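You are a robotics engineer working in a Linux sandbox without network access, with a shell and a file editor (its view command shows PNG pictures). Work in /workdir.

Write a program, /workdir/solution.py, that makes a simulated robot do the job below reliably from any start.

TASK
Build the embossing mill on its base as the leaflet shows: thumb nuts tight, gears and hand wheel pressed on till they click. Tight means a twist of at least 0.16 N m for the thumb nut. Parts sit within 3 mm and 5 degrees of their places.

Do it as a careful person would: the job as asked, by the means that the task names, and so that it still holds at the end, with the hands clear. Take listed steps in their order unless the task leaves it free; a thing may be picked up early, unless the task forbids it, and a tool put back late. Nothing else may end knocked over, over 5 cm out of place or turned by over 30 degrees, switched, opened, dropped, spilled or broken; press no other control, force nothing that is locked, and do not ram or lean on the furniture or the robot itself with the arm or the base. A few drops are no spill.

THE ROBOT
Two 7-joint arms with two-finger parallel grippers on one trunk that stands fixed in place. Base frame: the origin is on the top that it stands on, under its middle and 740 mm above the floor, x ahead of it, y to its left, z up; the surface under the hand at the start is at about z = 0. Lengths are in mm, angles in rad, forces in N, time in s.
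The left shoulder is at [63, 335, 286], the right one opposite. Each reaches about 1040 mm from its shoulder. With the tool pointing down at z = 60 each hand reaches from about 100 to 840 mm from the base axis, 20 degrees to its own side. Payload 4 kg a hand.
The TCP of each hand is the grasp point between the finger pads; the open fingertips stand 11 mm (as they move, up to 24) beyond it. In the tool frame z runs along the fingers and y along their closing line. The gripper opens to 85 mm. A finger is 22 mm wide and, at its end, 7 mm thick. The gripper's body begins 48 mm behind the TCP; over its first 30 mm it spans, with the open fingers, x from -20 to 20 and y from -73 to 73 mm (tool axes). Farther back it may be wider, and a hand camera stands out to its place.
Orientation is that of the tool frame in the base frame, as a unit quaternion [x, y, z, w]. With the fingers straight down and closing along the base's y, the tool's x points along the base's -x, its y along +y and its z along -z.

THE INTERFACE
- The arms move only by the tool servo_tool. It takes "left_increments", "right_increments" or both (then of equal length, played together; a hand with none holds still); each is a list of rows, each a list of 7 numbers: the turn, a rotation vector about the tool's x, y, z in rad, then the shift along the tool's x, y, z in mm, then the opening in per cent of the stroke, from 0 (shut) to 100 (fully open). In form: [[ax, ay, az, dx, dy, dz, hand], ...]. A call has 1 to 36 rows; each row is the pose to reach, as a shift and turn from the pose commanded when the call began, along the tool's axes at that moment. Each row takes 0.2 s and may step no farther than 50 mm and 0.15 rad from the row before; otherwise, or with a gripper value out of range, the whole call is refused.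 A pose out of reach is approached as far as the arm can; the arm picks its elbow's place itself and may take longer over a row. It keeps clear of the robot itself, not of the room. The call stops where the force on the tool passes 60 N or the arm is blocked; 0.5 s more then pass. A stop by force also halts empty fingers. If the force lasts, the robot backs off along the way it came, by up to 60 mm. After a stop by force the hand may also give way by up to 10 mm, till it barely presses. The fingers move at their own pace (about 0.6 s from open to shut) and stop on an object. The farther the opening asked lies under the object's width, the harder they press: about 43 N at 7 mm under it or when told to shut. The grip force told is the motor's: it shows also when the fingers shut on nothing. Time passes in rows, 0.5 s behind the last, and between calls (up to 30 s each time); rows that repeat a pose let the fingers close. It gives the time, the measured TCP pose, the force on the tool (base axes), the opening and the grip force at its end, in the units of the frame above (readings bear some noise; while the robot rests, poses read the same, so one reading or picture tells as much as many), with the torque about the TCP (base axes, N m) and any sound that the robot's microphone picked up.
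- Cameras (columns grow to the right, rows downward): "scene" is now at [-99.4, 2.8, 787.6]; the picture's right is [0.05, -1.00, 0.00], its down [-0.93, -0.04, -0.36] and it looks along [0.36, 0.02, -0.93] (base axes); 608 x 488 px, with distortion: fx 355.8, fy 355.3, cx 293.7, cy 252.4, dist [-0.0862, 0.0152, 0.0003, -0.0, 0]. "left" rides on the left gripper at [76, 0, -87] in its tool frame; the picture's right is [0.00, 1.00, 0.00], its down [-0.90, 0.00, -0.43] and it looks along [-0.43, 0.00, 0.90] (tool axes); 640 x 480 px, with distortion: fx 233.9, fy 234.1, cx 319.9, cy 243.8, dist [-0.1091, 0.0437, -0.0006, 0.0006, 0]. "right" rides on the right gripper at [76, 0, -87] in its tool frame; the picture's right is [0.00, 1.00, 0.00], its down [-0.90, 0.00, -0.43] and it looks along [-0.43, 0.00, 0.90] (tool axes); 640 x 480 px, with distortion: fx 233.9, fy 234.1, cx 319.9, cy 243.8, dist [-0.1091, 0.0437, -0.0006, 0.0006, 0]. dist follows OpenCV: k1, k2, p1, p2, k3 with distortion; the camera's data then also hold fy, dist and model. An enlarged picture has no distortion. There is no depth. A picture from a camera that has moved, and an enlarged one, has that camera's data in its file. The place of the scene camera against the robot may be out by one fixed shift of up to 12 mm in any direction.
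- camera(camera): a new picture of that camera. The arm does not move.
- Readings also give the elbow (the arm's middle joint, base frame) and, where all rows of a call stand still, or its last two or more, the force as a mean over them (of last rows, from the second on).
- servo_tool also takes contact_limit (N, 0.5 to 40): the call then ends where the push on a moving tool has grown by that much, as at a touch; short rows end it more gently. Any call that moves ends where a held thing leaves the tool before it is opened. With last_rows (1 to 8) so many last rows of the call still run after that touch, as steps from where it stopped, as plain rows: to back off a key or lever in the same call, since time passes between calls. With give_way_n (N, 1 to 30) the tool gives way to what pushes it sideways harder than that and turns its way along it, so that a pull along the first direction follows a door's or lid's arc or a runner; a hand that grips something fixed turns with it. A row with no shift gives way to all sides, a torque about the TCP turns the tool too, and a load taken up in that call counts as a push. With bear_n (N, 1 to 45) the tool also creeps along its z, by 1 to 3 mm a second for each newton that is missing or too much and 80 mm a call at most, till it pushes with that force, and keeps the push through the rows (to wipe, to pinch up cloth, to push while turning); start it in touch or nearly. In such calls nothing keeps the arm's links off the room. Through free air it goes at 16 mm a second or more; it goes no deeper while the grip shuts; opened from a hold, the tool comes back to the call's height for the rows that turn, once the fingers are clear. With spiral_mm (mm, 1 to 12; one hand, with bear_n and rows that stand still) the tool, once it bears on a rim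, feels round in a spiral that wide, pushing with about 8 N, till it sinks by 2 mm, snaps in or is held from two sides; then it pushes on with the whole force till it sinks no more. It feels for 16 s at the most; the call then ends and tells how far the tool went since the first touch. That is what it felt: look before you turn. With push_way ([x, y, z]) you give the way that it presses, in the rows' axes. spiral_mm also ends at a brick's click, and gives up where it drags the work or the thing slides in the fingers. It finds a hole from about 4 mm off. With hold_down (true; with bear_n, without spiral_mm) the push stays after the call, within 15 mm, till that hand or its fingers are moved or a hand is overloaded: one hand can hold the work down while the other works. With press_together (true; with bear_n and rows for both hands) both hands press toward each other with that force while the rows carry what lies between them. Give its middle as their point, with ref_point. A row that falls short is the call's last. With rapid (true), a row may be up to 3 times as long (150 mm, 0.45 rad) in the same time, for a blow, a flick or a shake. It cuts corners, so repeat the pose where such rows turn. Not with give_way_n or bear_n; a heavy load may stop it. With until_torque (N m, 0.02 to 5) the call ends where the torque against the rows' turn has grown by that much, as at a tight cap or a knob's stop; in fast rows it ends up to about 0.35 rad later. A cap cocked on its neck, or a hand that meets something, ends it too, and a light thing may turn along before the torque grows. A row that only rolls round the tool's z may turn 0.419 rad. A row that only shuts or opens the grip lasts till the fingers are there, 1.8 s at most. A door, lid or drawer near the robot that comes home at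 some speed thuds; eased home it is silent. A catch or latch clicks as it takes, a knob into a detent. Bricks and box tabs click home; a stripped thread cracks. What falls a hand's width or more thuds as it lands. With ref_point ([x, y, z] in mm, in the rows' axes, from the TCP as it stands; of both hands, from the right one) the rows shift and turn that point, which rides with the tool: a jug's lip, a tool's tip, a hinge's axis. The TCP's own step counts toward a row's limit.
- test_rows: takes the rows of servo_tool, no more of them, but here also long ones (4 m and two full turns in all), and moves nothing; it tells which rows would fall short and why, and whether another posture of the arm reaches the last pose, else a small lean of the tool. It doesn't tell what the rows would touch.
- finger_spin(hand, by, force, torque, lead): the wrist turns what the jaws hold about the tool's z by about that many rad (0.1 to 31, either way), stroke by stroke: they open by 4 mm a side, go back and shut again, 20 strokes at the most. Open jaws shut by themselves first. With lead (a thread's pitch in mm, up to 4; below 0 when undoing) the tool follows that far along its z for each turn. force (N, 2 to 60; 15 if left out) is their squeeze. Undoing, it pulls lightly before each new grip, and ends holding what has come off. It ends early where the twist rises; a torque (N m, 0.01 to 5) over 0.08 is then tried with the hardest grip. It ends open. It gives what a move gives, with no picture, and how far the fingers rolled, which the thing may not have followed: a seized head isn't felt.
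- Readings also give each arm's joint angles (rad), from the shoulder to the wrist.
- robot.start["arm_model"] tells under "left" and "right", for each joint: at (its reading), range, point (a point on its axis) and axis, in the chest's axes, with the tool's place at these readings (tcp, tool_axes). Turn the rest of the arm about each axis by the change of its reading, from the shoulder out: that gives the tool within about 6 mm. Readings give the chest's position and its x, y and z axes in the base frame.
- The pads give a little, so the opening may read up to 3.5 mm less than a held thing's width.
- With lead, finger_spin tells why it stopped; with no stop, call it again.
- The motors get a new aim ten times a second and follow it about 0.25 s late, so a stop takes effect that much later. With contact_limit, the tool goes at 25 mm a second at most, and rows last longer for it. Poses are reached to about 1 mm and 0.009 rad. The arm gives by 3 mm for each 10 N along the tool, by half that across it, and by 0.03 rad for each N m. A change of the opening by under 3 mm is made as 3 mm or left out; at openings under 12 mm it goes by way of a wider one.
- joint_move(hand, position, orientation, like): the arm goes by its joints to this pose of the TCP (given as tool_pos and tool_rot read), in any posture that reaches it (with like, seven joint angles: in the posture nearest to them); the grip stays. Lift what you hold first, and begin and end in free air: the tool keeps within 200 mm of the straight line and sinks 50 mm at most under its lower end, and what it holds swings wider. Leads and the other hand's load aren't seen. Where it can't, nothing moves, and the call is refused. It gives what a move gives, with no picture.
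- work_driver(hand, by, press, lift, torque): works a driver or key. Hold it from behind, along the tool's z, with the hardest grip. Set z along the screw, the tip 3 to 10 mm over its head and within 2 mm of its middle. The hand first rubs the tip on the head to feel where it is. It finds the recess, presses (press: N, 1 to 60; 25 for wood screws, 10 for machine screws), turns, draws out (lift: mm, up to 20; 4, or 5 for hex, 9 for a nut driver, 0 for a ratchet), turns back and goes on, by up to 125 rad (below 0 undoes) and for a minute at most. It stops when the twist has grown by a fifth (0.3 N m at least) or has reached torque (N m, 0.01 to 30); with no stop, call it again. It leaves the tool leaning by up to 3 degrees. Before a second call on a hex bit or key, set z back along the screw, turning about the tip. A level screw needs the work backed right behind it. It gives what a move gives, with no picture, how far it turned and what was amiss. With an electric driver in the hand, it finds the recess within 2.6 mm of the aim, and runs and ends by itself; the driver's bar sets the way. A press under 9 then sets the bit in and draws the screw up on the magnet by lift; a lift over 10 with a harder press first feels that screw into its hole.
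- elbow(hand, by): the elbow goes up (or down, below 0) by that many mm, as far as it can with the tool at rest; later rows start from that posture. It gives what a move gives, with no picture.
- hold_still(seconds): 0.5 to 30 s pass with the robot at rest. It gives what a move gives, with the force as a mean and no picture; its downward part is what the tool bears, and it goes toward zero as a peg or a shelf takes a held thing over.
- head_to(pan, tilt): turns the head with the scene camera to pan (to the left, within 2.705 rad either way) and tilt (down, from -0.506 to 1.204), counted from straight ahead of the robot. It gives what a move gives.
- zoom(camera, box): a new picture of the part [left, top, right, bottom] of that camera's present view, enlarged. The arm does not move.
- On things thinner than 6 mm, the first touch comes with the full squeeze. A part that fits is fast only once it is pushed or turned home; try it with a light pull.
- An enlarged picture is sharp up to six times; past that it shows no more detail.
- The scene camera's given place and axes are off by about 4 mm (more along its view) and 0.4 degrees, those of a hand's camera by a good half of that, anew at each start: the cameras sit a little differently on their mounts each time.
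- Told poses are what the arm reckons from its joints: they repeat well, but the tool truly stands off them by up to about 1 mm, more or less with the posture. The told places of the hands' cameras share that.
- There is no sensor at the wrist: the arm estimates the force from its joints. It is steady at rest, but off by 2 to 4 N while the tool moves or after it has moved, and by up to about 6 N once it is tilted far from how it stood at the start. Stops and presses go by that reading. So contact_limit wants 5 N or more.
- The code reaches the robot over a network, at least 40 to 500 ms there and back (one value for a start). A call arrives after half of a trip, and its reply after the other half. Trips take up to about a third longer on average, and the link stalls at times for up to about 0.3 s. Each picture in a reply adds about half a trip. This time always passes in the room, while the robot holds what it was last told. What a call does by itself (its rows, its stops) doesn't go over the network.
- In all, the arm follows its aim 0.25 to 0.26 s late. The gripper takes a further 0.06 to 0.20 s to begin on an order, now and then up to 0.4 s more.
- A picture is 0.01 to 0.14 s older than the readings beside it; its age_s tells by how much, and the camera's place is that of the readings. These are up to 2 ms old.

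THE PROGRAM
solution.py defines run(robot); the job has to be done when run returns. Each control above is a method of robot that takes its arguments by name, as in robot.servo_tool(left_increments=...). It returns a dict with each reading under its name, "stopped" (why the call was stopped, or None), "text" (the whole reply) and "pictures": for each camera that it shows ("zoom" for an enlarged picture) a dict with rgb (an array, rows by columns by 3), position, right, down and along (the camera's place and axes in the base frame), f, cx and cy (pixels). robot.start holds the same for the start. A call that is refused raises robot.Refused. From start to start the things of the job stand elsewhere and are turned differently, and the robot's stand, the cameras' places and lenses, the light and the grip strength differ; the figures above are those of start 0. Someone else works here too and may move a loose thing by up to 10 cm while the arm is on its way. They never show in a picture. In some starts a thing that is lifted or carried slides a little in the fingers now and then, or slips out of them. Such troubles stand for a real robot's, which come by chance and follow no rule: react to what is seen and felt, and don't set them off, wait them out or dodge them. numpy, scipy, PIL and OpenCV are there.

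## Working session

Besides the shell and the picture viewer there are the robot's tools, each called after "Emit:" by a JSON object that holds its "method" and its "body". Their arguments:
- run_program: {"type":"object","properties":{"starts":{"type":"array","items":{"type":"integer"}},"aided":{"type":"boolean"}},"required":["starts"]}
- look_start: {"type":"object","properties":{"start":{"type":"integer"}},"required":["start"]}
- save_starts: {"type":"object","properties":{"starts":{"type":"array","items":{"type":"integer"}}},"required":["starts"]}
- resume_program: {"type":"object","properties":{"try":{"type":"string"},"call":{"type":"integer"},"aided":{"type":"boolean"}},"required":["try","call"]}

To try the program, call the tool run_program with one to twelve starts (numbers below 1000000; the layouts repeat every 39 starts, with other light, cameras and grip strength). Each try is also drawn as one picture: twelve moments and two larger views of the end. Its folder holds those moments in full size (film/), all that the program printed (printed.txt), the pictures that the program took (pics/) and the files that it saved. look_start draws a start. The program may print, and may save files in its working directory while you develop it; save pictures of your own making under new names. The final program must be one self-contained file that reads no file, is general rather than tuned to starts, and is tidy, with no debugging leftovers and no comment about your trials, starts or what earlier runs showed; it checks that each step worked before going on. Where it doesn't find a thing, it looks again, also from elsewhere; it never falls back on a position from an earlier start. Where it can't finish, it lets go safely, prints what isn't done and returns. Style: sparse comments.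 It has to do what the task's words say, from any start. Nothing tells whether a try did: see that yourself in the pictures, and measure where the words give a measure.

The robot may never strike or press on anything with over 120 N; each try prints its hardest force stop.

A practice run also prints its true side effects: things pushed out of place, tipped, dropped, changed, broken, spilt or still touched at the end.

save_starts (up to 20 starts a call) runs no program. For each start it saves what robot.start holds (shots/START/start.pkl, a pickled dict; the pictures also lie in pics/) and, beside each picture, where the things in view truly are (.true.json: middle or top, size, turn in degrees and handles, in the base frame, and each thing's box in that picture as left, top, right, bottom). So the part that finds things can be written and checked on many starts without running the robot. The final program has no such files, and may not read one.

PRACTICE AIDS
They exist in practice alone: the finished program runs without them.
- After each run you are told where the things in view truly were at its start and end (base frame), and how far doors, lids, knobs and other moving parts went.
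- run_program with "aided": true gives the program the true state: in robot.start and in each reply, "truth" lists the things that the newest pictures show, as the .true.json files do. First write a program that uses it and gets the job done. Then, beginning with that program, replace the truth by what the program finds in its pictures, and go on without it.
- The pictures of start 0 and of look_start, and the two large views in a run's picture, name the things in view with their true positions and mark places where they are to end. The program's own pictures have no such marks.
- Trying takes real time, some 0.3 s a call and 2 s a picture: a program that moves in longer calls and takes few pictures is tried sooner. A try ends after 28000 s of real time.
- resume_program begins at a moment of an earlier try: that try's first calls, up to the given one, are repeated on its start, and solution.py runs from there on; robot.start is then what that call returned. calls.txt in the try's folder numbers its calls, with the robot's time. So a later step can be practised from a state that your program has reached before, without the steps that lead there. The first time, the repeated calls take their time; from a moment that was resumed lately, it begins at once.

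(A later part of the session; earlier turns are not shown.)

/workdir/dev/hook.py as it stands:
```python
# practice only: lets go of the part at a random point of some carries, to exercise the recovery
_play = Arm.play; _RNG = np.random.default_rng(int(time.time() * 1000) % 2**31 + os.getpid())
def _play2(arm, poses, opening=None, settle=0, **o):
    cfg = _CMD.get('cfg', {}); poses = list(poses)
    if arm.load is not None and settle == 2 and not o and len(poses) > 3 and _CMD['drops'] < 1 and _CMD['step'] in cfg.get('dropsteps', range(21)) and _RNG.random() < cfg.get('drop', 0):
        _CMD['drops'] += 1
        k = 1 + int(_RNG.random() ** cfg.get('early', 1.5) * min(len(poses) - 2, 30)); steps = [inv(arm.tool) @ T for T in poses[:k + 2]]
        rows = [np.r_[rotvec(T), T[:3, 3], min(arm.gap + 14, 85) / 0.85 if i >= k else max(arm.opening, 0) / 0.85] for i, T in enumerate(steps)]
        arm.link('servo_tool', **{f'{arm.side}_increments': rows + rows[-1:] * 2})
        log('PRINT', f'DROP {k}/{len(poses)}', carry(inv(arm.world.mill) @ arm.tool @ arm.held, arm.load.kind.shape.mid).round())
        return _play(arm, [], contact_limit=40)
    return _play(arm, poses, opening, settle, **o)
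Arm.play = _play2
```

```bash
cd /workdir && cat dev/harness.py dev/main_steps.py dev/load.py dev/s dev/l dev/zm.py dev/ed.py
```

```text
# ======== dev harness
import pickle, time, os, traceback, sys
np.set_printoptions(precision=2, suppress=True, linewidth=200)
_LOG = sys.stdout if '_OFFLINE' in globals() else open('log.txt', 'w'); _N = [0]; _T0 = time.time(); _S = [0.0]; _ROBOT = [None]; _CMD = {}
def log(*a):
    print(f'[{_N[0]} {_S[0]:.0f}s r{time.time()-_T0:.0f}]', *a, file=_LOG, flush=True)
_print = print
def print(*a, **k):
    if 'file' in k: _print(*a, **k)
    elif '_OFFLINE' in globals(): _print(*a, **k)
    else: log('PRINT', *a)
def pv(T): return np.r_[T[:3, 3], np.degrees(rotvec(T))]
_call = Link.__call__
def _logged(self, control, **arguments):
    try: r = _call(self, control, **arguments)
    except Trouble as e: log('REFUSED', e); raise
    _N[0] += 1; _S[0] = r.get('time_s', _S[0])
    hard = [l for l in r.get('text', '').split('\n') if 'hardest' in l]
    if hard and hard != _CMD.get('hard'): _CMD['hard'] = hard; log('PRINT', 'LEAN', hard[0][-8:])
    if _N[0] > _CMD.get('cap', 1e9) or time.time() > _CMD.get('tcap', 1e18): raise RuntimeError('CAP')
    if control == 'zoom':
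        p = dict(r['pictures']['zoom']); p['rgb'] = cv2.imencode('.jpg', p['rgb'], [1, 97])[1]; p['readings'] = {k: v for k, v in self.readings.items() if k not in ('pictures', 'text', 'arm_model')}
        pickle.dump(p, open(f'z{_N[0]}.pkl', 'wb')); log('zoom', arguments['camera'], arguments['box'])
    else:
        h = arguments.get('hand') or ('left' if 'left_increments' in arguments else 'right')
        n = len(arguments.get(h + '_increments', ()))
        R = self.readings
        M = frame(Rotation.from_quat(R[h + '_tool_rot']).as_matrix(), R[h + '_tool_pos'])
        if n and not r['stopped'] and h in _CMD and 'bear_n' not in arguments: row = arguments[h + '_increments'][-1]; _CMD[h] = _CMD[h] @ shift(row[3:6]) @ turn(row[:3])
        else: _CMD[h] = M
        err = np.r_[(M - _CMD[h])[:3, 3], np.degrees(rotvec(M @ inv(_CMD[h])))].round(1)
        log(control, h, n, {k: v for k, v in arguments.items() if 'increments' not in k and k not in ('hand', 'position', 'orientation')}, R[h + '_tool_pos'], 'gap', R[h + '_finger_gap'], 'F', R[h + '_wrist_force'], 'err', err, 'STOP ' + r['stopped'] if r['stopped'] else '', ('HEARD ' + str(r['heard'])) if r.get('heard') else '')
        if control not in ('servo_tool',) or r['stopped'] or set(arguments) - {h + '_increments', 'contact_limit'} or 'click' in r['text'] or 'thud' in r['text']: log('   text:', ' | '.join(l for l in r['text'].split('\n') if not l.startswith(('left_', 'right_', 'chest', 'head', 'time_s'))))
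    return r
Link.__call__ = _logged
class _P(pickle.Pickler):
    def persistent_id(self, o):
        if o is _ROBOT[0]: return '@robot'
        if isinstance(o, np.ndarray):
            for i, (_, seats) in enumerate(STEPS):
                for j, x in enumerate(seats):
                    if x is o: return f'STEPS[{i}][1][{j}]'
        if isinstance(o, (type, Kind, Shape)):
            for k, v in globals().items():
                if v is o: return k
class _U(pickle.Unpickler):
    def persistent_load(self, k): return _ROBOT[0] if k == '@robot' else eval(k)
def save(job, name):
    job.link.readings.pop('pictures', None)
    _P(open(name + '.ck', 'wb')).dump((job, _N[0])); log('CKPT', name, 'call', _N[0])
def restore(path):
    job, _N[0] = _U(open(path, 'rb')).load(); job.link.clicks = 0
    for a in job.arms: a.setbacks = []
    job.world.upset = set(); job.doubts = []
    for t in job.world.things:
        if t.seat is not None: t.seat = [x for _, S in STEPS for x in S if np.allclose(x[:3, 3], t.seat[:3, 3])][0]
    job.link.readings.update(_ROBOT[0].start); return job
_update = World.update
def _upd(self, views, near, reach, *a, **k):
    if '_OFFLINE' not in globals(): _P(open(f'w{_N[0]}.ck', 'wb')).dump((self, near, reach, a))
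    seen = _update(self, views, near, reach, *a, **k)
    log('update', len(self.loose), 'STRAY' * bool(a and a[0]), [(t.kind.name, *t.middle.round(1).tolist(), round(float(np.degrees(np.arctan2(t.pose[1, 0], t.pose[0, 0])))), f'r{t.kind.rest_of(t.pose)}t{np.degrees(np.arccos(np.clip(t.pose[2, 2], -1, 1))):.0f}', round(float(t.score), 2)) for t in seen])
    return seen
World.update = _upd

def _wrap(cls, name, fmt):
    f = getattr(cls, name)
    def g(self, *a, **k):
        t = time.time(); r = f(self, *a, **k); log(name, fmt(self, r, *a, **k), f'({time.time()-t:.1f}s)'); return r
    setattr(cls, name, g)
_wrap(Job, 'choose', lambda s, r, *a: r[0] and (r[0].thing.kind.name, r[0].arm.side, round(float(r[0].cost), 2), 'grasp', pv(r[0].grasp.pose), 'tilt', round(float(np.degrees(np.arccos(np.clip(-(r[0].thing.pose @ r[0].grasp.pose)[2, 2], -1, 1))))), 'open', r[0].opening, 'rel', round(float(r[0].release), 1), 'RELOCATE' if r[1] is None else r[1][:3, 3]))
_sl = Arm.sight_load
def _sl2(arm):
    h = arm.held; r = _sl(arm); c = arm.load.kind.shape.mid
    log('sight_load', r if r is None else np.round(r, 2), 'moved', carry(arm.held, c) - carry(h, c), np.degrees(rotvec(arm.held @ inv(h))), 'at', carry(arm.held, c)); return r
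Arm.sight_load = _sl2
_sh = Job.shove
def _sh2(job, t): log('PRINT', 'SHOVE', t.middle); return _sh(job, t)
Job.shove = _sh2
_se = Job.search
def _se2(job, *a): log('PRINT', 'SEARCH'); return _se(job, *a)
Job.search = _se2
_ts = Screwing.take_square
def _ts2(f): log('PRINT', 'SQUARE', pv(inv(f.arm.held))); return _ts(f)
Screwing.take_square = _ts2
_wrap(Fitting, 'sight_seat', lambda s, r, *a: (pv(inv(s.world.mill @ s.seat) @ s.place), 'part', pv(inv(s.place) @ s.arm.tool @ s.arm.held @ inv(s.plan.twin))))
_wrap(Fitting, 'advance', lambda s, r, *a: (r, a, 'part', pv(inv(s.place) @ s.arm.tool @ s.arm.held @ inv(s.plan.twin))))
_wrap(Fitting, 'offset', lambda s, r: (s.kind.name, round(float(r[0]), 2), pv(r[1])))
_pr = Arm.press
def _pr2(arm, *a, **k):
    r = _pr(arm, *a, **k); log('pressed', round(float(r), 2), 'moment', arm.read('moment')); return r
Arm.press = _pr2
if os.path.exists('/workdir/dev/hook.py') and '_OFFLINE' not in globals(): exec(open('/workdir/dev/hook.py').read())
def run(robot):
    _ROBOT[0] = robot
    cfg = eval(open('/workdir/dev/cfg.txt').read())
    try:
        if cfg.get('from'): job = restore('/workdir/runs/' + cfg['from'] + '.ck')
        else:
            job = Job(robot); job.prepare(); save(job, 'prepared')
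            log('mill', pv(job.world.mill), 'bench', job.world.bench.ravel(), 'corr', [pv(c.correction) for c in (job.arms[0].camera, job.arms[1].camera, job.head)])
        n = 0
        for kind, seats in STEPS:
            for k in range(len(seats)):
                n += 1
                if n > cfg.get('upto', 20): return
                if n in cfg.get('skip', ()) or len(job.open_seats(seats)) < len(seats) - k: continue
                log('=====', n, kind.name); _CMD.update(cap=_N[0] + cfg.get('cap', 220), tcap=min(time.time() + cfg.get('tcap', 1500), _T0 + cfg.get('total', 7200)), step=n, cfg=cfg, drops=0)
                log('RESULT', job.fit(kind, job.open_seats(seats))); save(job, f'p{n}')
        job.clear_hands(); log('DONE'); _print('DONE', _T0, time.time())
    except Exception:
        log(traceback.format_exc()); _print('EXC', traceback.format_exc()[-150:], _T0, time.time())
import sys,pickle,glob,time,json
for f in sorted(glob.glob('/workdir/src/*.py')): exec(compile(open(f).read(),f,'exec'))
sys.path.insert(0,'/workdir/dev'); from mont import mont
np.set_printoptions(precision=2,suppress=True,linewidth=160)
def L(n,d='runs/007_start5'): return pickle.load(open(f'/workdir/{d}/{n}.pkl','rb'))
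def draw(v,items,k=1.0,others=()):
    im=cv2.resize(v.image[:,:,::-1].astype(np.uint8),None,fx=k,fy=k,interpolation=cv2.INTER_CUBIC)
    for shape,T in items:
        e=shape.outline(carry(inv(T),v.eye)); W=carry(T,e[:,:3]); W=W[v.shows(W,others)]
        for u in v.project(W): cv2.circle(im,tuple((((u+.5)*k-.5)*8).astype(int)),6,(0,0,255) ,-1,cv2.LINE_AA,3)
    return im
def fakezoom(p,box=None):
    H,W=p['rgb'].shape[:2]; box=np.array(box if box is not None else (0,0,W,H),float)
    K=np.array([[p['f'],0,p['cx']],[0,p['fy'],p['cy']],[0,0,1]]); k=W/(box[2]-box[0])
    K2=np.array([[p['f']*k,0,(p['cx']-box[0])*k],[0,p['f']*k,(p['cy']-box[1])*k],[0,0,1]])
    m=cv2.initUndistortRectifyMap(K,np.array(p['dist']),None,K2,(W,int((box[3]-box[1])*k)),cv2.CV_32FC1)
    q={n:p[n] for n in('position','right','down','along')}; q.update(f=K2[0,0],cx=K2[0,2],cy=K2[1,2],rgb=cv2.remap(p['rgb'],*m,cv2.INTER_CUBIC))
    return q
PAL=dict(plate=(200,255,255),bench=(200,150,100),white=(255,255,255),grey=(150,150,150),steel=(120,120,120),black=(0,0,0),green=(0,200,0),red=(0,0,255),brass=(0,120,160),yellow=(0,255,255),blue=(255,0,0),pink=(255,0,255))
def classes(c):
    n=list(c.fits)[:-1]; i=np.argmax([c.fits[k] for k in n],0); return np.array([PAL[k] for k in n],np.uint8)[i]

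_OFFLINE=1
exec(open('/workdir/dev/harness.py').read())
class _R:
    start={}
    class Refused(Exception): pass
_ROBOT[0]=_R()
def rundir(s): return s if '/' in str(s) else sorted(glob.glob(f'/workdir/runs/*_start{s}'))[-1]
def zpic(d,n):
    p=pickle.load(open(f'{rundir(d)}/z{n}.pkl','rb')); p['rgb']=cv2.imdecode(p['rgb'],1); return p
def zview(job,d,n,cam,mill=True):
    p=zpic(d,n); job.link.readings.update(p['readings']); w=job.world
    c=job.head if cam=='scene' else [a for a in job.arms if a.side==cam][0].camera
    return View(p,c.correction,w.mast+[b for a in job.arms for b in a.bodies()]+(w.furniture+w.built)*mill)
def wview(d,n,cam,ck='prepared'):
    """job with the world as it was before the update that followed call n, and that view"""
    d='runs/'+d; job=restore(f'{d}/{ck}.ck'); w,near,reach,a=_U(open(f'{d}/w{n}.ck','rb')).load(); job.world=w
    for t in w.things:
        if t.seat is not None: t.seat = [x for _, S in STEPS for x in S if np.allclose(x[:3, 3], t.seat[:3, 3])][0]
    for x in job.arms: x.world=w
    return job,zview(job,d,n,cam),near,reach
#!/usr/bin/env python3
# per-step summary: dev/s RUN [width]
import sys,glob,re
W=int(sys.argv[2]) if len(sys.argv)>2 else 400
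for d in sorted(glob.glob('/workdir/runs/'+sys.argv[1]+('' if '_' in sys.argv[1] else '*'))):
    print('##',d.split('/')[-1]); cur=[]; name=''
    def flush():
        if cur: print(' ',(name+': '+' '.join(cur))[:W])
    for l in open(d+'/log.txt'):
        m=re.match(r'\[(\d+) (\d+)s r(\d+)\] (.*)',l)
        if not m:
            if re.match(r'\S*(Error|Hopeless|Trouble)',l): cur.append('!!'+l.strip()[-70:])
            continue
        n,t=m[1],m[4]
        if t.startswith('====='): flush(); cur=[]; name=f'{t[6:14]}@{n}'
        elif t.startswith('PRINT'): cur.append(f'[{n} '+re.sub(r'the |; trying.*|feed table |side cheek |thumb nut |\w+ bearing |pressure pad ','',t[6:])[:40]+']')
        elif 'RELOCATE' in t and (not cur or cur[-1]!='RELOC'): cur.append('RELOC')
        elif t.startswith('sight_load'):
            v=[float(x) for x in re.findall(r'-?\d+\.\d*',t)]
            if v[0]<0.55 or max(abs(v[1]),abs(v[3]),abs(v[5]))>4: cur.append(f'SL{n}({v[0]} {v[1]:.0f},{v[3]:.0f},{v[5]:.0f}d)')
        elif t.startswith('offset'):
            v=[float(x) for x in re.findall(r'-?\d+\.\d*',t)]
            if v[0]<0.5 or max(abs(v[1]),abs(v[2]),abs(v[3]+.8),abs(v[4])/1.5,abs(v[5])/1.5)>1.8: cur.append(f'OFF{n}{v[:6]}')
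        elif 'spiral_mm' in t: cur.append('sp')
        elif t.startswith('RESULT False'): cur.append('FALSE')
        elif 'thud' in t and 'HEARD' in t: cur.append(f'thud{n}')
    flush()
#!/bin/bash
# dev/l RUN FROM TO [width] [grep -v pattern]
grep -v '] zoom' /workdir/runs/$1/log.txt | sed -e 's/np.float64//g; s/np.float32//g; s/array//g; s/  */ /g; s/servo_tool/sv/; s/contact_limit/cl/; s/err \[[^]]*\]//; s/the force on the tool changed.*/CONTACT/; s/; the commanded pose is now the measured one//' | sed -e 's/^\[\([0-9]*\) [0-9]*s r[0-9]*\]/\1/' | awk -v a=${2:-0} -v b=${3:-9999} '($1+0>=a && $1+0<=b) || ($1+0==0 && b==9999)' | grep -v "text:" | grep -v "${5:-zzzz}" | cut -c1-${4:-190}
# montage across runs: dev/zm.py COLS run:n run:n ...
import sys,pickle,cv2,numpy as np
cols=int(sys.argv[1]); ims=[]
for a in sys.argv[2:]:
    d,ns=a.split(':')
    for n in ns.split(','):
        p=pickle.load(open(f'/workdir/runs/{d}/z{n}.pkl','rb')); im=cv2.imdecode(p['rgb'],1)[:,:,::-1]
        im=cv2.resize(im,(1600//cols,1200//cols),interpolation=cv2.INTER_AREA).copy(); cv2.putText(im,f'{d[-7:]}:{n}',(4,16),0,0.55,(0,0,255),2); ims.append(im)
while len(ims)%cols: ims.append(0*ims[0])
cv2.imwrite('/workdir/view/a.jpg',np.vstack([np.hstack(ims[i:i+cols]) for i in range(0,len(ims),cols)]),[1,85])
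def sub(f,a,b,n=1):
    f='/workdir/src/'+f if '/' not in f else f
    s=open(f).read(); assert s.count(a)>=1,(f,a); assert n==0 or s.count(a)==1,('many',f,a); open(f,'w').write(s.replace(a,b))
def between(f,a,b,new):
    f='/workdir/src/'+f if '/' not in f else f
    s=open(f).read(); i=s.index(a); j=s.index(b,i+1) if b else len(s); open(f,'w').write(s[:i]+new+s[j:])
```

```bash
cd /workdir && dev/s 028 170 | head -250
```

```text
## 028_start13
  1 feed t@28: [36 DROP 1/10 [165. 141. 130.]] [37 left fingers]
  2 feed t@57: thud65 [65 DROP 17/20 [-49.   0. 126.]] [66 left fingers] [85 fingers did not close on feed table] !!RuntimeError: CAP
## 028_start14
  3 side c@58: thud66 [66 DROP 3/11 [-77. -29. 166.]] [67 left fingers] sp
  4 side c@90: RELOC thud131 [131 DROP 9/27 [ 241. -227.  391.]] [132 left fingers] RELOC [159 left fingers] RELOC SL175(0.56 4,-5,1d) RELOC sp
  6 white @226: [233 DROP 3/15 [  7. 190. 123.]] OFF237[0.67, 0.2, 0.08, 3.76, 0.04, 0.08] OFF243[0.32, -0.93, -0.48, 3.15, -0.68, 0.42]
  8 patter@261: [269 DROP 6/10 [  0.  -7. 187.]] [270 patterned roller left fingers] OFF291[0.42, 0.65, 0.96, -1.62, 0.63, 0.01]
  9 black @291: [298 DROP 11/16 [ 24. -38. 215.]] [299 left fingers] [301 SEARCH]
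  10 black@323: sp
  11 press@342: sp OFF359[0.69, 0.76, -0.71, -4.29, 0.02, -0.03]
  13 top b@376: OFF387[0.31, -0.09, -0.1, 3.18, 0.26, 0.05]
  15 thumb@406: thud414 [414 DROP 3/15 [ -30. -333.  188.]] thud415 [415 left fingers] [422 SEARCH]
  16 thumb@472: thud480 [480 DROP 16/19 [-30.  70. 199.]] thud481 [481 left fingers] OFF497[0.4, -0.15, 0.29, -0.2, -0.22, -0.13] [497 left fingers] OFF513[0.39, 0.58, 0.04
## 028_start15
  4 side c@74: RELOC [84 DROP 2/14 [-80. 164.  91.]] [85 left fingers] RELOC SL113(0.51 1,-1,-1d) sp
  6 white @149: [156 DROP 2/8 [ 41. 202. 133.]] OFF160[0.31, 0.67, 0.27, 4.5, 0.81, 0.35]
  7 white @160: sp
  8 patter@176: [184 DROP 5/10 [ 34.   2. 178.]] [185 patterned roller left fingers] [187 SEARCH] SL206(0.54 6,-7,1d)
  9 black @214: [218 something is in way of fingers at black ] [228 something is in way of fingers at black ] [239 something is in way of fingers at black ] [249 something 
  10 black@271: [276 something is in way of fingers at black ] [287 something is in way of fingers at black ] [298 something is in way of fingers at black ] [309 something 
  11 press@454: OFF470[0.51, -0.27, -0.72, -2.63, 0.05, -0.01]
  12 press@470: [479 DROP 1/18 [228. 462. 103.]] OFF483[0.0, -0.0, 0.0, 0.0, 0.0, 0.0]
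  13 top b@483: sp sp OFF502[0.52, 1.08, -1.55, -4.06, -0.49, -0.95]
  16 thumb@543: [557 SQUARE [ -4.01  -7.15  29.61 155.39  89.]
  17 thumb@571: [583 SQUARE [  2.73   2.43  30.67 161.93  67.]
  18 yello@597: [606 DROP 18/21 [  -0. -119.  119.]] OFF608[0.19, -0.44, 0.62, 9.19, -0.51, 0.07] [608 yellow gear left fingers] [623 yellow gear has slid too far in finger
## 028_start16
  1 feed t@29: thud37 [37 DROP 7/13 [111.  59. 160.]] [38 left fingers] SL52(0.63 2,-5,-7d) [52 has slid too far in fingers]
  2 feed t@77: thud86 [86 DROP 27/32 [-40.   2. 172.]] [87 left fingers] [94 SEARCH] !!RuntimeError: CAP
## 028_start18
  3 side c@58: OFF69[0.18, -0.21, -0.92, 10.02, -0.44, 0.01]
  4 side c@69: RELOC thud78 [78 DROP 12/20 [170. 300. 143.]] [79 left fingers] sp
  5 plain @102: OFF117[0.32, 1.54, -0.02, -0.67, -0.52, 0.0]
  6 white @117: OFF132[0.47, -1.32, -1.26, 14.62, 0.77, 0.37]
  7 white @132: SL142(0.88 -0,5,-0d) sp sp sp sp sp sp sp [175 does not go onto its seat] OFF196[0.0, 0.0, 0.0, 0.0, 0.0, 0.0]
  8 patter@196: OFF212[0.33, 0.78, -0.25, 0.36, 0.31, 0.01]
  10 black@227: [235 DROP 6/13 [ 77.  16. 177.]] [236 left fingers] RELOC SL251(0.8 8,-4,-6d) sp
  12 press@276: sp
  13 top b@293: sp OFF309[0.69, 0.43, 0.55, -4.8, -2.65, 0.44]
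  14 thumb@309: [317 DROP 1/10 [  29. -159.  136.]] [318 SQUARE [   1.62   -0.13   29.44 -142.45 ] OFF333[0.35, 0.04, -0.59, -0.44, 0.04, -0.17]
  15 thumb@333: thud343 [343 DROP 3/15 [  28. -231.  129.]] [344 SQUARE [   0.33    0.51   29.21 -178.39 ] OFF356[0.3, 0.33, -0.28, 9.51, -0.04, -0.05]
  16 thumb@356: SL363(0.63 -2,8,1d) [363 right arm has no free way] [370 SEARCH] thud432 [432 DROP 6/9 [  37. -106.  163.]] OFF434[0.39, -0.06, -0.21, 15.44, 0.02, -0.0] [4
## 028_start19
  3 side c@56: thud66 [66 DROP 5/18 [-32. 157. 148.]] OFF70[0.11, -0.01, -0.02, 0.59, -0.01, 0.06]
  4 side c@70: [70 SEARCH] RELOC
  5 plain @121: OFF136[0.36, -1.14, 0.06, -0.18, -0.27, 0.01]
  6 white @136: OFF153[0.4, 0.17, 0.13, -1.94, -0.11, -0.06]
  7 white @153: OFF169[0.92, 0.48, -0.38, 1.59, -1.99, -0.79]
  8 patter@169: SL176(0.53 -1,5,-6d) SL178(0.56 1,-4,6d)
  9 black @184: sp OFF199[0.9, -0.2, 0.01, 1.48, -0.22, 0.98]
  10 black@199: [207 SHOVE [113.06 -60.66   8.97]] [216 SHOVE [108.56 -19.37   8.83]] !!<run_path>.Hopeless: no hand can take the black bearing
## 028_start21
  3 side c@58: thud67 [67 DROP 8/10 [  1.  70. 181.]] OFF69[0.15, -0.2, 0.11, 15.44, -0.02, 0.03] [69 left fingers] [76 SEARCH] SL92(0.83 1,3,4d)
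  4 side c@99: RELOC
  7 white @208: [208 SEARCH] RELOC thud237 [237 left fingers] RELOC sp sp
  9 black @289: sp
  10 black@304: thud312 [312 DROP 5/19 [-15. 142. 177.]] [313 left fingers] sp
  11 press@334: sp
  12 press@350: thud358 [358 DROP 3/16 [ -6. 364. 129.]] OFF362[0.0, 0.0, 0.0, 0.0, -0.0, 0.0]
  13 top b@362: OFF378[0.57, 0.18, 0.48, -3.49, 0.95, 0.12]
  14 thumb@378: sp
  15 thumb@400: [408 fingers did not close on thumb nut] [421 DROP 1/12 [ -34. -411.  104.]] [422 SQUARE [   0.68   -1.62   29.34 -109.25 ] OFF435[0.27, 0.09, -0.26, 0.26, 
  16 thumb@435: thud443 [443 DROP 8/14 [ 26.  15. 202.]] [444 left fingers] [446 SEARCH] RELOC [483 SQUARE [   3.61   -2.18   30.14 -161.83 ]
  17 thumb@497: RELOC [503 fingers did not close on thumb nut] RELOC [515 fingers did not close on thumb nut] RELOC [526 fingers did not close on thumb nut] RELOC [538 fing
  18 yello@611: [644 right arm fell short: None] [653 right arm fell short: None] [662 right arm fell short: None] FALSE
  19 blue @662: [671 DROP 2/24 [-172. -222.  130.]] [672 blue gear left fingers]
## 028_start22
  1 feed t@29: thud38 [38 DROP 11/15 [ 51.   0. 173.]] [39 left fingers] SL53(0.69 7,0,0d) [54 left fingers]
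  2 feed t@74: [79 SEARCH] [97 fingers did not close on feed table] !!RuntimeError: CAP
## 028_start23
  1 feed t@28: [36 left fingers]
  2 feed t@57: RELOC SL64(0.48 1,-4,-0d) SL66(0.52 2,5,-2d) RELOC
  3 side c@103: sp
  5 plain @136: [144 plain roller left fingers]
  6 white @164: sp
  7 white @179: sp
  9 black @212: sp
  10 black@229: sp
  11 press@245: thud253 [253 DROP 7/16 [-44. 123. 151.]] [254 left fingers] sp
  12 press@275: [281 fingers did not close on pressure pad] [294 DROP 30/41 [ 45.  13. 155.]] [295 left fingers] [305 SHOVE [351.    37.44  71.88]] !!<run_path>.Hopeless: n
## 028_start24
  1 feed t@28: [36 DROP 4/9 [ 80.  24. 159.]] [37 left fingers] [52 fingers did not close on feed table] SL66(0.72 -0,6,-0d)
  2 feed t@72: RELOC SL81(0.46 -1,1,-4d) SL93(0.63 1,-0,-6d) [93 has slid too far in fingers] [103 SEARCH] !!RuntimeError: CAP
## 028_start25
  2 feed t@44: thud53 [53 DROP 13/18 [-50.  -0. 220.]] [54 left fingers] RELOC SL71(0.56 3,-5,2d) RELOC
  3 side c@106: [114 DROP 1/9 [-149. -102.  131.]] OFF118[0.16, -0.27, -0.01, 15.37, 0.46, 0.63]
  4 side c@118: RELOC thud126 [126 DROP 20/22 [177. 440.  50.]] [127 left fingers] SL143(0.86 5,2,0d) sp
  5 plain @151: [159 DROP 2/10 [ 74. -45. 155.]] [160 plain roller left fingers] OFF182[0.24, 1.38, 0.68, 2.81, -0.97, -0.0]
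  6 white @182: sp OFF201[0.86, -0.09, -0.57, 2.41, 0.51, -1.62]
  7 white @201: [201 SEARCH] thud220 [220 DROP 10/19 [114. 148. 167.]] [221 left fingers] RELOC sp OFF256[0.46, 0.09, 0.01, -1.38, -0.76, -0.3]
  8 patter@256: [264 DROP 4/9 [ 38. -21. 174.]] [265 patterned roller left fingers] RELOC [277 fingers did not close on patterned rolle] RELOC [287 LEAN ar: 49 N] [287 righ
## 028_start26
  1 feed t@29: thud37 [37 DROP 11/16 [ 87.  21. 170.]] [38 left fingers]
  2 feed t@64: [70 SEARCH] !!RuntimeError: CAP
```

```bash
cd /workdir && sed -i "s/PAL=dict(plate/PAL=dict(wood=(60,110,160),plate/" dev/load.py && dev/l 028_start21 611 664 230
```

```text
611 offset ('thumb nut', 0.25, ([-0.51, 0.54, 0.97, -0.05, -0.11, -0. ])) (1.0s)
611 RESULT True
611 CKPT p17 call 611
611 ===== 18 yellow gear
611 choose ('yellow gear', 'right', 3.78, 'grasp', ([ -0. , -0. , 24.11, -109.57, 142.8 , 0.01]), 'tilt', 0, 'open', 56.4, 'rel', 0.0, ([ 0., -83., 94.])) (1.9s)
612 sv right 1 {'cl': 40} [267.7, -258.0, 190.3] gap 56.4 F [2.7, -1.5, 0.6]  
613 sv right 7 {} [380.7, -352.1, 109.9] gap 56.4 F [2.7, -0.7, 1.9]  
614 update 3 [('yellow gear', 380.1, -352.4, 6.7, 20, 'r0t0', 1.57)]
614 choose ('yellow gear', 'right', 2.57, 'grasp', ([ 0. , 0.01, 24.07, 109.56, -142.78, 0.04]), 'tilt', 0, 'open', 56.4, 'rel', 0.0, ([ 0., -83., 94.])) (1.8s)
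615 sv right 2 {} [380.5, -352.3, 40.3] gap 56.4 F [0.7, -1.2, 3.0]  
616 sv right 1 {'cl': 9} [380.1, -352.4, 24.1] gap 56.4 F [2.6, -1.1, 3.2]  
617 sv right 1 {'cl': 40} [380.1, -352.4, 24.4] gap 39.1 F [2.7, -1.3, 3.6]  
618 sight_load 0.97 moved [ 0.19 0.99 -0.54] [ 0.08 0.15 -0.56] at [ 0.22 1.1 17.53]
619 sv right 30 {} [297.7, -327.2, 92.8] gap 39.1 F [2.7, -1.5, 6.5]  
620 sight_load 0.92 moved [-0. -1.71 -0.82] [0.02 0.07 0.04] at [ 0.22 -0.61 16.71]
621 sight_seat (([-1.1 , -0.37, -0.91, -0.01, -0.18, -0.08]), 'part', ([-0.4 , -1.21, 31.31, -0.05, 0.54, 0.32])) (1.8s)
622 sv right 3 {} [297.4, -313.3, 94.4] gap 39.1 F [2.6, -2.7, 4.6]  
623 sv right 6 {'cl': 8} [298.2, -296.5, 93.8] gap 39.1 F [3.3, -5.3, 6.0]  
623 advance (True, (0, 5, 4, 8), 'part', ([ 0.37, -0.25, 0.6 , -0.02, 0.14, 0.28])) (5.7s)
624 sv right 1 {'cl': 40} [298.6, -295.4, 93.8] gap 45.9 F [3.6, -3.4, 6.2]  
625 sv right 2 {} [298.1, -325.7, 93.9] gap 45.9 F [2.9, -0.6, 5.6]  
626 sv right 1 {} [296.9, -318.8, 94.0] gap 45.9 F [3.4, -1.7, 3.8]  
627 sv right 1 {'cl': 40} [296.9, -318.8, 94.0] gap 16.1 F [3.5, -1.8, 3.8]  
628 sv right 2 {'cl': 7} [297.7, -310.6, 93.8] gap 16.1 F [2.7, -3.2, 4.4]  
629 sv right 3 {'bear_n': 24, 'push_way': ([ 0., -0., 1.])} [297.8, -307.6, 93.5] gap 16.4 F [3.2, -21.2, 7.8]  
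629 pressed 3.0 moment [-0.88 -0.17 0.24]
630 sv right 3 {'bear_n': 35, 'push_way': ([ 0.01, -0. , 1. ])} [297.9, -307.1, 93.4] gap 16.4 F [0.5, -35.3, 9.9]  
630 pressed 0.5 moment [-0.76 -0.21 0.32]
631 sv right 3 {'bear_n': 45, 'push_way': ([ 0.01, -0. , 1. ])} [297.8, -306.8, 93.3] gap 16.7 F [-0.1, -44.7, 11.5]  
631 pressed 0.3 moment [-0.55 -0.27 0.32]
632 sv right 8 {'cl': 10} [297.8, -306.3, 93.3] gap 20.1 F [-0.2, -52.6, 11.7]  
633 sv right 2 {} [297.8, -307.1, 93.0] gap 13.3 F [2.1, -23.8, 7.5]  
634 sv right 2 {'cl': 20} [297.7, -310.1, 93.8] gap 16.1 F [3.0, -1.4, 5.1]  STOP stopped in row 2 (right hand): the held thing left the tool 
635 sv right 2 {'cl': 20} [298.0, -318.9, 93.4] gap 16.1 F [2.3, -1.0, 3.2]  
636 sv right 2 {} [296.8, -318.7, 93.2] gap 16.1 F [2.4, -1.6, 4.3]  
637 sv right 1 {'cl': 40} [296.8, -318.7, 93.2] gap 0.0 F [2.3, -1.7, 4.3]  
638 sv right 2 {'cl': 7} [297.2, -311.1, 94.0] gap 0.0 F [2.3, -3.1, 5.3]  
639 sv right 3 {'bear_n': 24, 'push_way': ([ 0., -0., 1.])} [297.4, -306.7, 94.0] gap 0.0 F [1.5, -22.1, 8.6]  
639 pressed 4.4 moment [-0.71 -0.23 0.42]
640 sv right 3 {'bear_n': 35, 'push_way': ([ 0.01, -0. , 1. ])} [297.3, -306.5, 93.9] gap 0.0 F [1.6, -36.1, 10.8]  
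640 pressed 0.2 moment [-0.61 -0.22 0.46]
641 sv right 3 {'bear_n': 45, 'push_way': ([ 0.01, -0. , 1. ])} [297.3, -306.3, 93.9] gap 0.0 F [1.0, -44.8, 12.2]  
641 pressed 0.2 moment [-0.54 -0.22 0.5 ]
642 sv right 8 {'cl': 10} [297.4, -306.2, 93.9] gap 0.0 F [-0.5, -49.8, 13.1]  
643 sv right 2 {} [297.5, -306.7, 94.0] gap 0.0 F [1.3, -24.0, 8.9]  
644 sv right 2 {'cl': 20} [297.5, -310.6, 93.9] gap 0.0 F [2.9, -0.6, 5.3]  
644 PRINT the right arm fell short: None; trying another way
645 sv right 2 {} [297.0, -318.6, 93.2] gap 0.0 F [3.0, 0.3, 6.2]  
646 sv right 1 {'cl': 40} [297.0, -318.5, 93.1] gap 16.1 F [2.9, 0.4, 6.3]  
647 sv right 2 {'cl': 7} [296.7, -311.0, 93.8] gap 16.1 F [3.2, -2.9, 5.0]  
648 sv right 3 {'bear_n': 24, 'push_way': ([-0. , 0.01, 1. ])} [297.1, -307.2, 93.9] gap 16.1 F [1.3, -22.0, 8.9]  
648 pressed 3.8 moment [-0.93 -0.23 0.16]
649 sv right 3 {'bear_n': 35, 'push_way': ([-0., 0., 1.])} [297.0, -307.0, 93.8] gap 16.4 F [1.0, -36.0, 10.8]  
649 pressed 0.2 moment [-0.79 -0.22 0.15]
650 sv right 3 {'bear_n': 45, 'push_way': ([0., 0., 1.])} [297.2, -306.8, 93.9] gap 16.7 F [0.6, -45.2, 12.3]  
650 pressed 0.2 moment [-0.72 -0.22 0.19]
651 sv right 8 {'cl': 10} [297.2, -306.7, 93.9] gap 16.7 F [1.1, -50.0, 12.8]  
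652 sv right 2 {} [297.0, -307.1, 93.7] gap 16.1 F [2.5, -25.2, 9.2]  
653 sv right 2 {'cl': 20} [297.5, -309.3, 93.8] gap 16.1 F [2.4, -1.2, 5.6]  
653 PRINT the right arm fell short: None; trying another way
654 sv right 2 {} [296.7, -319.2, 94.0] gap 16.1 F [3.4, -1.7, 5.8]  
655 sv right 1 {'cl': 40} [296.7, -319.2, 94.1] gap 0.0 F [3.7, -1.7, 5.9]  
656 sv right 2 {'cl': 7} [296.9, -310.9, 93.7] gap 0.0 F [3.2, -1.7, 5.0]  
657 sv right 3 {'bear_n': 24, 'push_way': ([ 0., -0., 1.])} [297.1, -306.9, 93.6] gap 0.0 F [0.9, -21.1, 7.3]  
657 pressed 4.0 moment [-0.5 -0.23 0.26]
658 sv right 3 {'bear_n': 35, 'push_way': ([ 0., -0., 1.])} [297.0, -306.7, 93.6] gap 0.0 F [0.8, -34.8, 9.4]  
658 pressed 0.2 moment [-0.39 -0.24 0.29]
659 sv right 3 {'bear_n': 45, 'push_way': ([ 0., -0., 1.])} [297.0, -306.5, 93.6] gap 0.0 F [-0.1, -44.1, 10.7]  
659 pressed 0.2 moment [-0.31 -0.24 0.33]
660 sv right 8 {'cl': 10} [297.0, -306.4, 93.6] gap 0.0 F [0.3, -51.2, 12.0]  
661 sv right 2 {} [297.1, -306.8, 93.7] gap 0.0 F [1.7, -25.6, 8.0]  
662 sv right 2 {'cl': 20} [296.9, -308.8, 93.7] gap 0.0 F [2.4, -1.1, 5.4]  
662 PRINT the right arm fell short: None; trying another way
662 RESULT False
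662 CKPT p18 call 662
662 ===== 19 blue gear
662 choose ('blue gear', 'right', 5.68, 'grasp', ([ 1.02, -3.82, 26.21, -120.95, 92.8 , 40.46]), 'tilt', 37, 'open', 56.4, 'rel', 0.0, ([ 0., -83., 54.])) (3.0s)
663 sv right 3 {} [296.5, -308.6, 200.0] gap 0.0 F [1.9, -1.0, 6.1]  
664 sv right 1 {'cl': 40} [296.5, -308.6, 199.8] gap 56.7 F [2.0, -0.9, 6.3]  
```

```bash
cd /workdir && ls runs/028_start21 | grep -v '^[zw][0-9]' | head -50; ls runs/028_start21/film; grep -h -A14 "===== 18" runs/027_start{4,5,6,7,9}/log.txt | head -0; for s in 4 5 6 7 9 2; do echo "## $s"; awk '/===== 18/{f=1} f' runs/027_start$s/log.txt | grep -E "=====|advance|bear_n|HEARD" | grep -v text: | sed -e 's/np.float64//g; s/array//g; s/  */ /g; s/err \[[^]]*\]//; s/.push_way[^}]*//' | cut -c1-170; done
```

```text
calls.txt
film
film.png
log.txt
p1.ck
p10.ck
p11.ck
p12.ck
p13.ck
p14.ck
p15.ck
p16.ck
p17.ck
p18.ck
p19.ck
p2.ck
p20.ck
p3.ck
p4.ck
p5.ck
p6.ck
p7.ck
p8.ck
p9.ck
pics
prepared.ck
printed.txt
solution.py
00_0s.png
01_44s.png
02_118s.png
03_159s.png
04_285s.png
05_420s.png
06_606s.png
07_843s.png
08_1229s.png
09_1543s.png
10_1806s.png
11_2034s.png
## 4
[313 1327s r2134] ===== 18 yellow gear
[326 1379s r2252] advance (True, (0, 5, 4, 8), 'part', ([ 0.38, -0.63, 0.04, 0.11, 0.08, -0.07])) (11.3s)
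[332 1385s r2268] servo_tool right 3 {'bear_n': 24, } [299.2, -106.5, 93.9] gap 16.3 F [-1.9, -22.2, 3.1]  
[333 1386s r2280] servo_tool right 3 {'bear_n': 35, } [299.5, -105.6, 94.6] gap 16.6 F [-3.6, -33.1, 5.1]  HEARD snap
[336 1389s r2292] ===== 19 blue gear
[347 1422s r2367] advance (True, (0, 5, 4, 8), 'part', ([-0.07, 0.42, 0.15, -0.05, -0.04, -0.25])) (13.7s)
[353 1430s r2382] servo_tool right 3 {'bear_n': 24, } [298.8, -107.8, 46.7] gap 16.3 F [-3.2, -22.8, 3.3]  
[354 1431s r2391] servo_tool right 3 {'bear_n': 35, } [298.9, -106.6, 47.0] gap 16.6 F [-4.4, -32.6, 5.4]  HEARD snap
[357 1433s r2399] ===== 20 hand wheel
[369 1468s r2483] advance (True, (0, 5, 4, 8), 'part', ([-0.25, -0.27, -0.11, -0.12, 0.07, 0.06])) (11.1s)
[375 1475s r2509] servo_tool right 3 {'bear_n': 24, } [307.2, -125.9, 55.8] gap 24.4 F [-1.9, -20.3, 0.9]  
[376 1476s r2525] servo_tool right 3 {'bear_n': 35, } [307.3, -124.7, 56.1] gap 24.8 F [-4.6, -35.0, 2.1]  HEARD snap
## 5
[318 1379s r2212] ===== 18 yellow gear
[329 1402s r2254] advance (True, (0, 5, 4, 8), 'part', ([ 0.43, -0. , 0.25, -0.33, -0.01, -0.03])) (6.4s)
[335 1410s r2270] servo_tool right 3 {'bear_n': 24, } [247.6, -158.9, 91.6] gap 16.0 F [-1.7, -22.8, 4.9]  
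[336 1411s r2280] servo_tool right 3 {'bear_n': 35, } [247.8, -157.6, 91.8] gap 16.7 F [-2.9, -32.8, 8.7]  HEARD snap
[339 1413s r2290] ===== 19 blue gear
[351 1449s r2387] advance (True, (0, 5, 4, 8), 'part', ([ 0.35, 0.18, 3.42, -0.4 , -0.32, -0.1 ])) (30.1s)
[357 1457s r2407] servo_tool right 3 {'bear_n': 24, } [249.6, -158.0, 55.2] gap 16.0 F [-0.3, -20.5, 8.0]  HEARD snap
[360 1459s r2417] ===== 20 hand wheel
[371 1480s r2482] advance (True, (0, 5, 4, 8), 'part', ([-0.26, -0.03, 0.31, 0.03, -0.15, 0.13])) (21.7s)
[377 1488s r2509] servo_tool right 3 {'bear_n': 24, } [248.2, -176.7, 52.2] gap 16.7 F [-2.1, -22.8, 8.4]  
[378 1490s r2527] servo_tool right 3 {'bear_n': 35, } [248.3, -176.0, 52.5] gap 13.7 F [-4.4, -32.5, 10.4]  HEARD snap
## 6
[519 2336s r3824] ===== 18 yellow gear
[540 2385s r3897] advance (True, (0, 5, 4, 8), 'part', ([-0.49, -1.05, 0.59, -0.17, 0.05, -0.18])) (7.1s)
[546 2394s r3919] servo_tool right 3 {'bear_n': 24, } [293.3, -307.9, 90.9] gap 16.1 F [-2.8, -21.5, -0.8]  
[547 2395s r3932] servo_tool right 3 {'bear_n': 35, } [293.4, -306.6, 91.2] gap 16.8 F [-4.3, -33.5, 2.7]  HEARD snap
[550 2398s r3955] ===== 19 blue gear
[576 2542s r4242] advance (True, (0, 5, 4, 8), 'part', ([ 0.8 , -0.39, 0.2 , 0.09, 0.04, 0.29])) (16.3s)
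[582 2552s r4267] servo_tool right 3 {'bear_n': 24, } [297.9, -308.8, 53.4] gap 16.3 F [-1.7, -21.2, -0.6]  
[583 2554s r4279] servo_tool right 3 {'bear_n': 35, } [297.8, -307.6, 53.7] gap 16.8 F [-3.9, -32.8, 2.5]  HEARD snap
[586 2557s r4289] ===== 20 hand wheel
[597 2585s r4329] advance (True, (0, 5, 4, 8), 'part', ([ 0.27, -0.03, -0.89, 0.12, -0.49, 0.17])) (8.0s)
[603 2595s r4351] servo_tool right 3 {'bear_n': 24, } [296.9, -326.0, 47.7] gap 0.0 F [-4.5, -20.3, -0.3]  
[604 2596s r4365] servo_tool right 3 {'bear_n': 35, } [296.9, -325.5, 47.6] gap 0.0 F [-6.8, -35.2, 2.4]  HEARD snap
## 7
[345 1509s r2969] ===== 18 yellow gear
[357 1546s r3085] servo_tool right 3 {'bear_n': 9, } [304.2, -296.6, 97.2] gap 38.8 F [-1.9, 0.1, 0.1]  STOP stopped in row 3 (right hand): it sank and bears again, or is
[357 1546s r3085] advance (True, (0, 5, 4, 8), 'part', ([ 4.06, 0.4 , 0.53, -0.23, 0.53, 0.19])) (67.8s)
[363 1552s r3100] servo_tool right 3 {'bear_n': 24, } [294.7, -308.1, 91.9] gap 16.7 F [-6.1, -21.2, 5.9]  HEARD snap
[366 1554s r3108] ===== 19 blue gear
[378 1591s r3204] servo_tool right 3 {'bear_n': 9, } [299.2, -298.6, 54.6] gap 38.4 F [-1.2, 0.1, 1.4]  STOP stopped in row 3 (right hand): it sank and bears again, or is
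[378 1591s r3204] advance (True, (0, 5, 4, 8), 'part', ([ 1.23, -0.19, -2.95, -0.17, -0.2 , 0.12])) (49.3s)
[384 1598s r3218] servo_tool right 3 {'bear_n': 24, } [297.7, -309.1, 51.7] gap 16.4 F [-6.8, -20.8, 4.4]  
[385 1600s r3226] servo_tool right 3 {'bear_n': 35, } [298.2, -308.2, 52.3] gap 16.7 F [-8.4, -34.7, 6.6]  HEARD snap
[388 1602s r3233] ===== 20 hand wheel
[399 1624s r3275] advance (True, (0, 5, 4, 8), 'part', ([ 0.52, 0.04, -0.67, -0.01, 0.04, -0.14])) (16.8s)
[405 1632s r3310] servo_tool right 3 {'bear_n': 24, } [292.0, -327.0, 56.5] gap 0.0 F [-6.9, -21.7, 4.0]  
[406 1633s r3321] servo_tool right 3 {'bear_n': 35, } [292.0, -325.9, 56.9] gap 0.0 F [-8.9, -33.4, 6.2]  HEARD snap
## 9
[321 1422s r2216] ===== 18 yellow gear
[333 1457s r2282] advance (True, (0, 5, 4, 8), 'part', ([ 0.77, 0.33, 0.48, -0.12, -0.19, -0.48])) (11.0s)
[339 1464s r2305] servo_tool right 3 {'bear_n': 24, } [299.3, -205.7, 93.0] gap 16.8 F [-6.6, -21.0, -0.6]  HEARD snap
[342 1467s r2317] ===== 19 blue gear
[356 1517s r2483] servo_tool right 3 {'bear_n': 9, } [295.5, -197.7, 55.8] gap 38.0 F [-2.9, 2.0, -1.6]  STOP stopped in row 3 (right hand): it sank and bears again, or i
[356 1517s r2483] advance (True, (0, 5, 4, 8), 'part', ([-1.91, 0.47, -0.11, -0.37, -0.69, 0. ])) (101.1s)
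[362 1526s r2514] servo_tool right 3 {'bear_n': 24, } [299.6, -208.4, 51.1] gap 16.5 F [-7.7, -22.7, 5.2]  
[363 1528s r2542] servo_tool right 3 {'bear_n': 35, } [300.1, -207.3, 51.4] gap 14.8 F [-8.4, -34.4, 8.2]  HEARD snap
[366 1531s r2559] ===== 20 hand wheel
[378 1564s r2643] advance (True, (0, 5, 4, 8), 'part', ([-0.04, -0.29, -0.1 , 0.33, -0.04, -0.05])) (14.7s)
[384 1574s r2678] servo_tool right 3 {'bear_n': 24, } [305.8, -226.2, 52.1] gap 0.0 F [-6.4, -22.8, 1.1]  
[385 1575s r2701] servo_tool right 3 {'bear_n': 35, } [306.4, -225.5, 52.2] gap 0.0 F [-7.8, -34.7, 3.2]  
[386 1576s r2724] servo_tool right 3 {'bear_n': 45, } [306.9, -225.2, 52.5] gap 0.0 F [-10.3, -44.6, 5.2]  HEARD snap
## 2
[344 1320s r2425] ===== 18 yellow gear
[355 1346s r2510] advance (True, (0, 5, 4, 8), 'part', ([-0.35, -0.26, 1.04, -0.03, -0.22, 0.3 ])) (17.7s)
[358 1348s r2526] ===== 19 blue gear
[369 1387s r2650] advance (True, (0, 5, 4, 8), 'part', ([ 0.76, -0.29, 2.12, -0.22, -0.03, -0.2 ])) (23.3s)
[375 1395s r2690] servo_tool right 3 {'bear_n': 24, } [299.5, -308.7, 58.2] gap 16.4 F [-0.5, -23.0, -0.3]  
[376 1396s r2710] servo_tool right 3 {'bear_n': 35, } [299.9, -308.3, 58.3] gap 16.8 F [-2.8, -35.4, 2.8]  
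[377 1398s r2739] servo_tool right 3 {'bear_n': 45, } [299.9, -307.5, 58.6] gap 14.0 F [-4.2, -43.4, 2.5]  HEARD snap
[380 1400s r2754] ===== 20 hand wheel
[392 1432s r2881] servo_tool right 3 {'bear_n': 9, } [301.6, -306.9, 57.3] gap 54.9 F [1.8, -4.4, -6.2]  STOP stopped in row 3 (right hand): it sank and bears again, or i
[392 1432s r2881] advance (True, (0, 5, 4, 8), 'part', ([ 1.75, -0.04, 0.1 , -0.33, 0.54, -0.02])) (61.6s)
[398 1440s r2896] servo_tool right 3 {'bear_n': 24, } [292.5, -326.5, 57.2] gap 0.0 F [-2.4, -22.9, 0.9]  
[399 1441s r2908] servo_tool right 3 {'bear_n': 35, } [292.5, -325.5, 57.5] gap 0.0 F [-3.8, -34.3, 3.0]  HEARD snap
```

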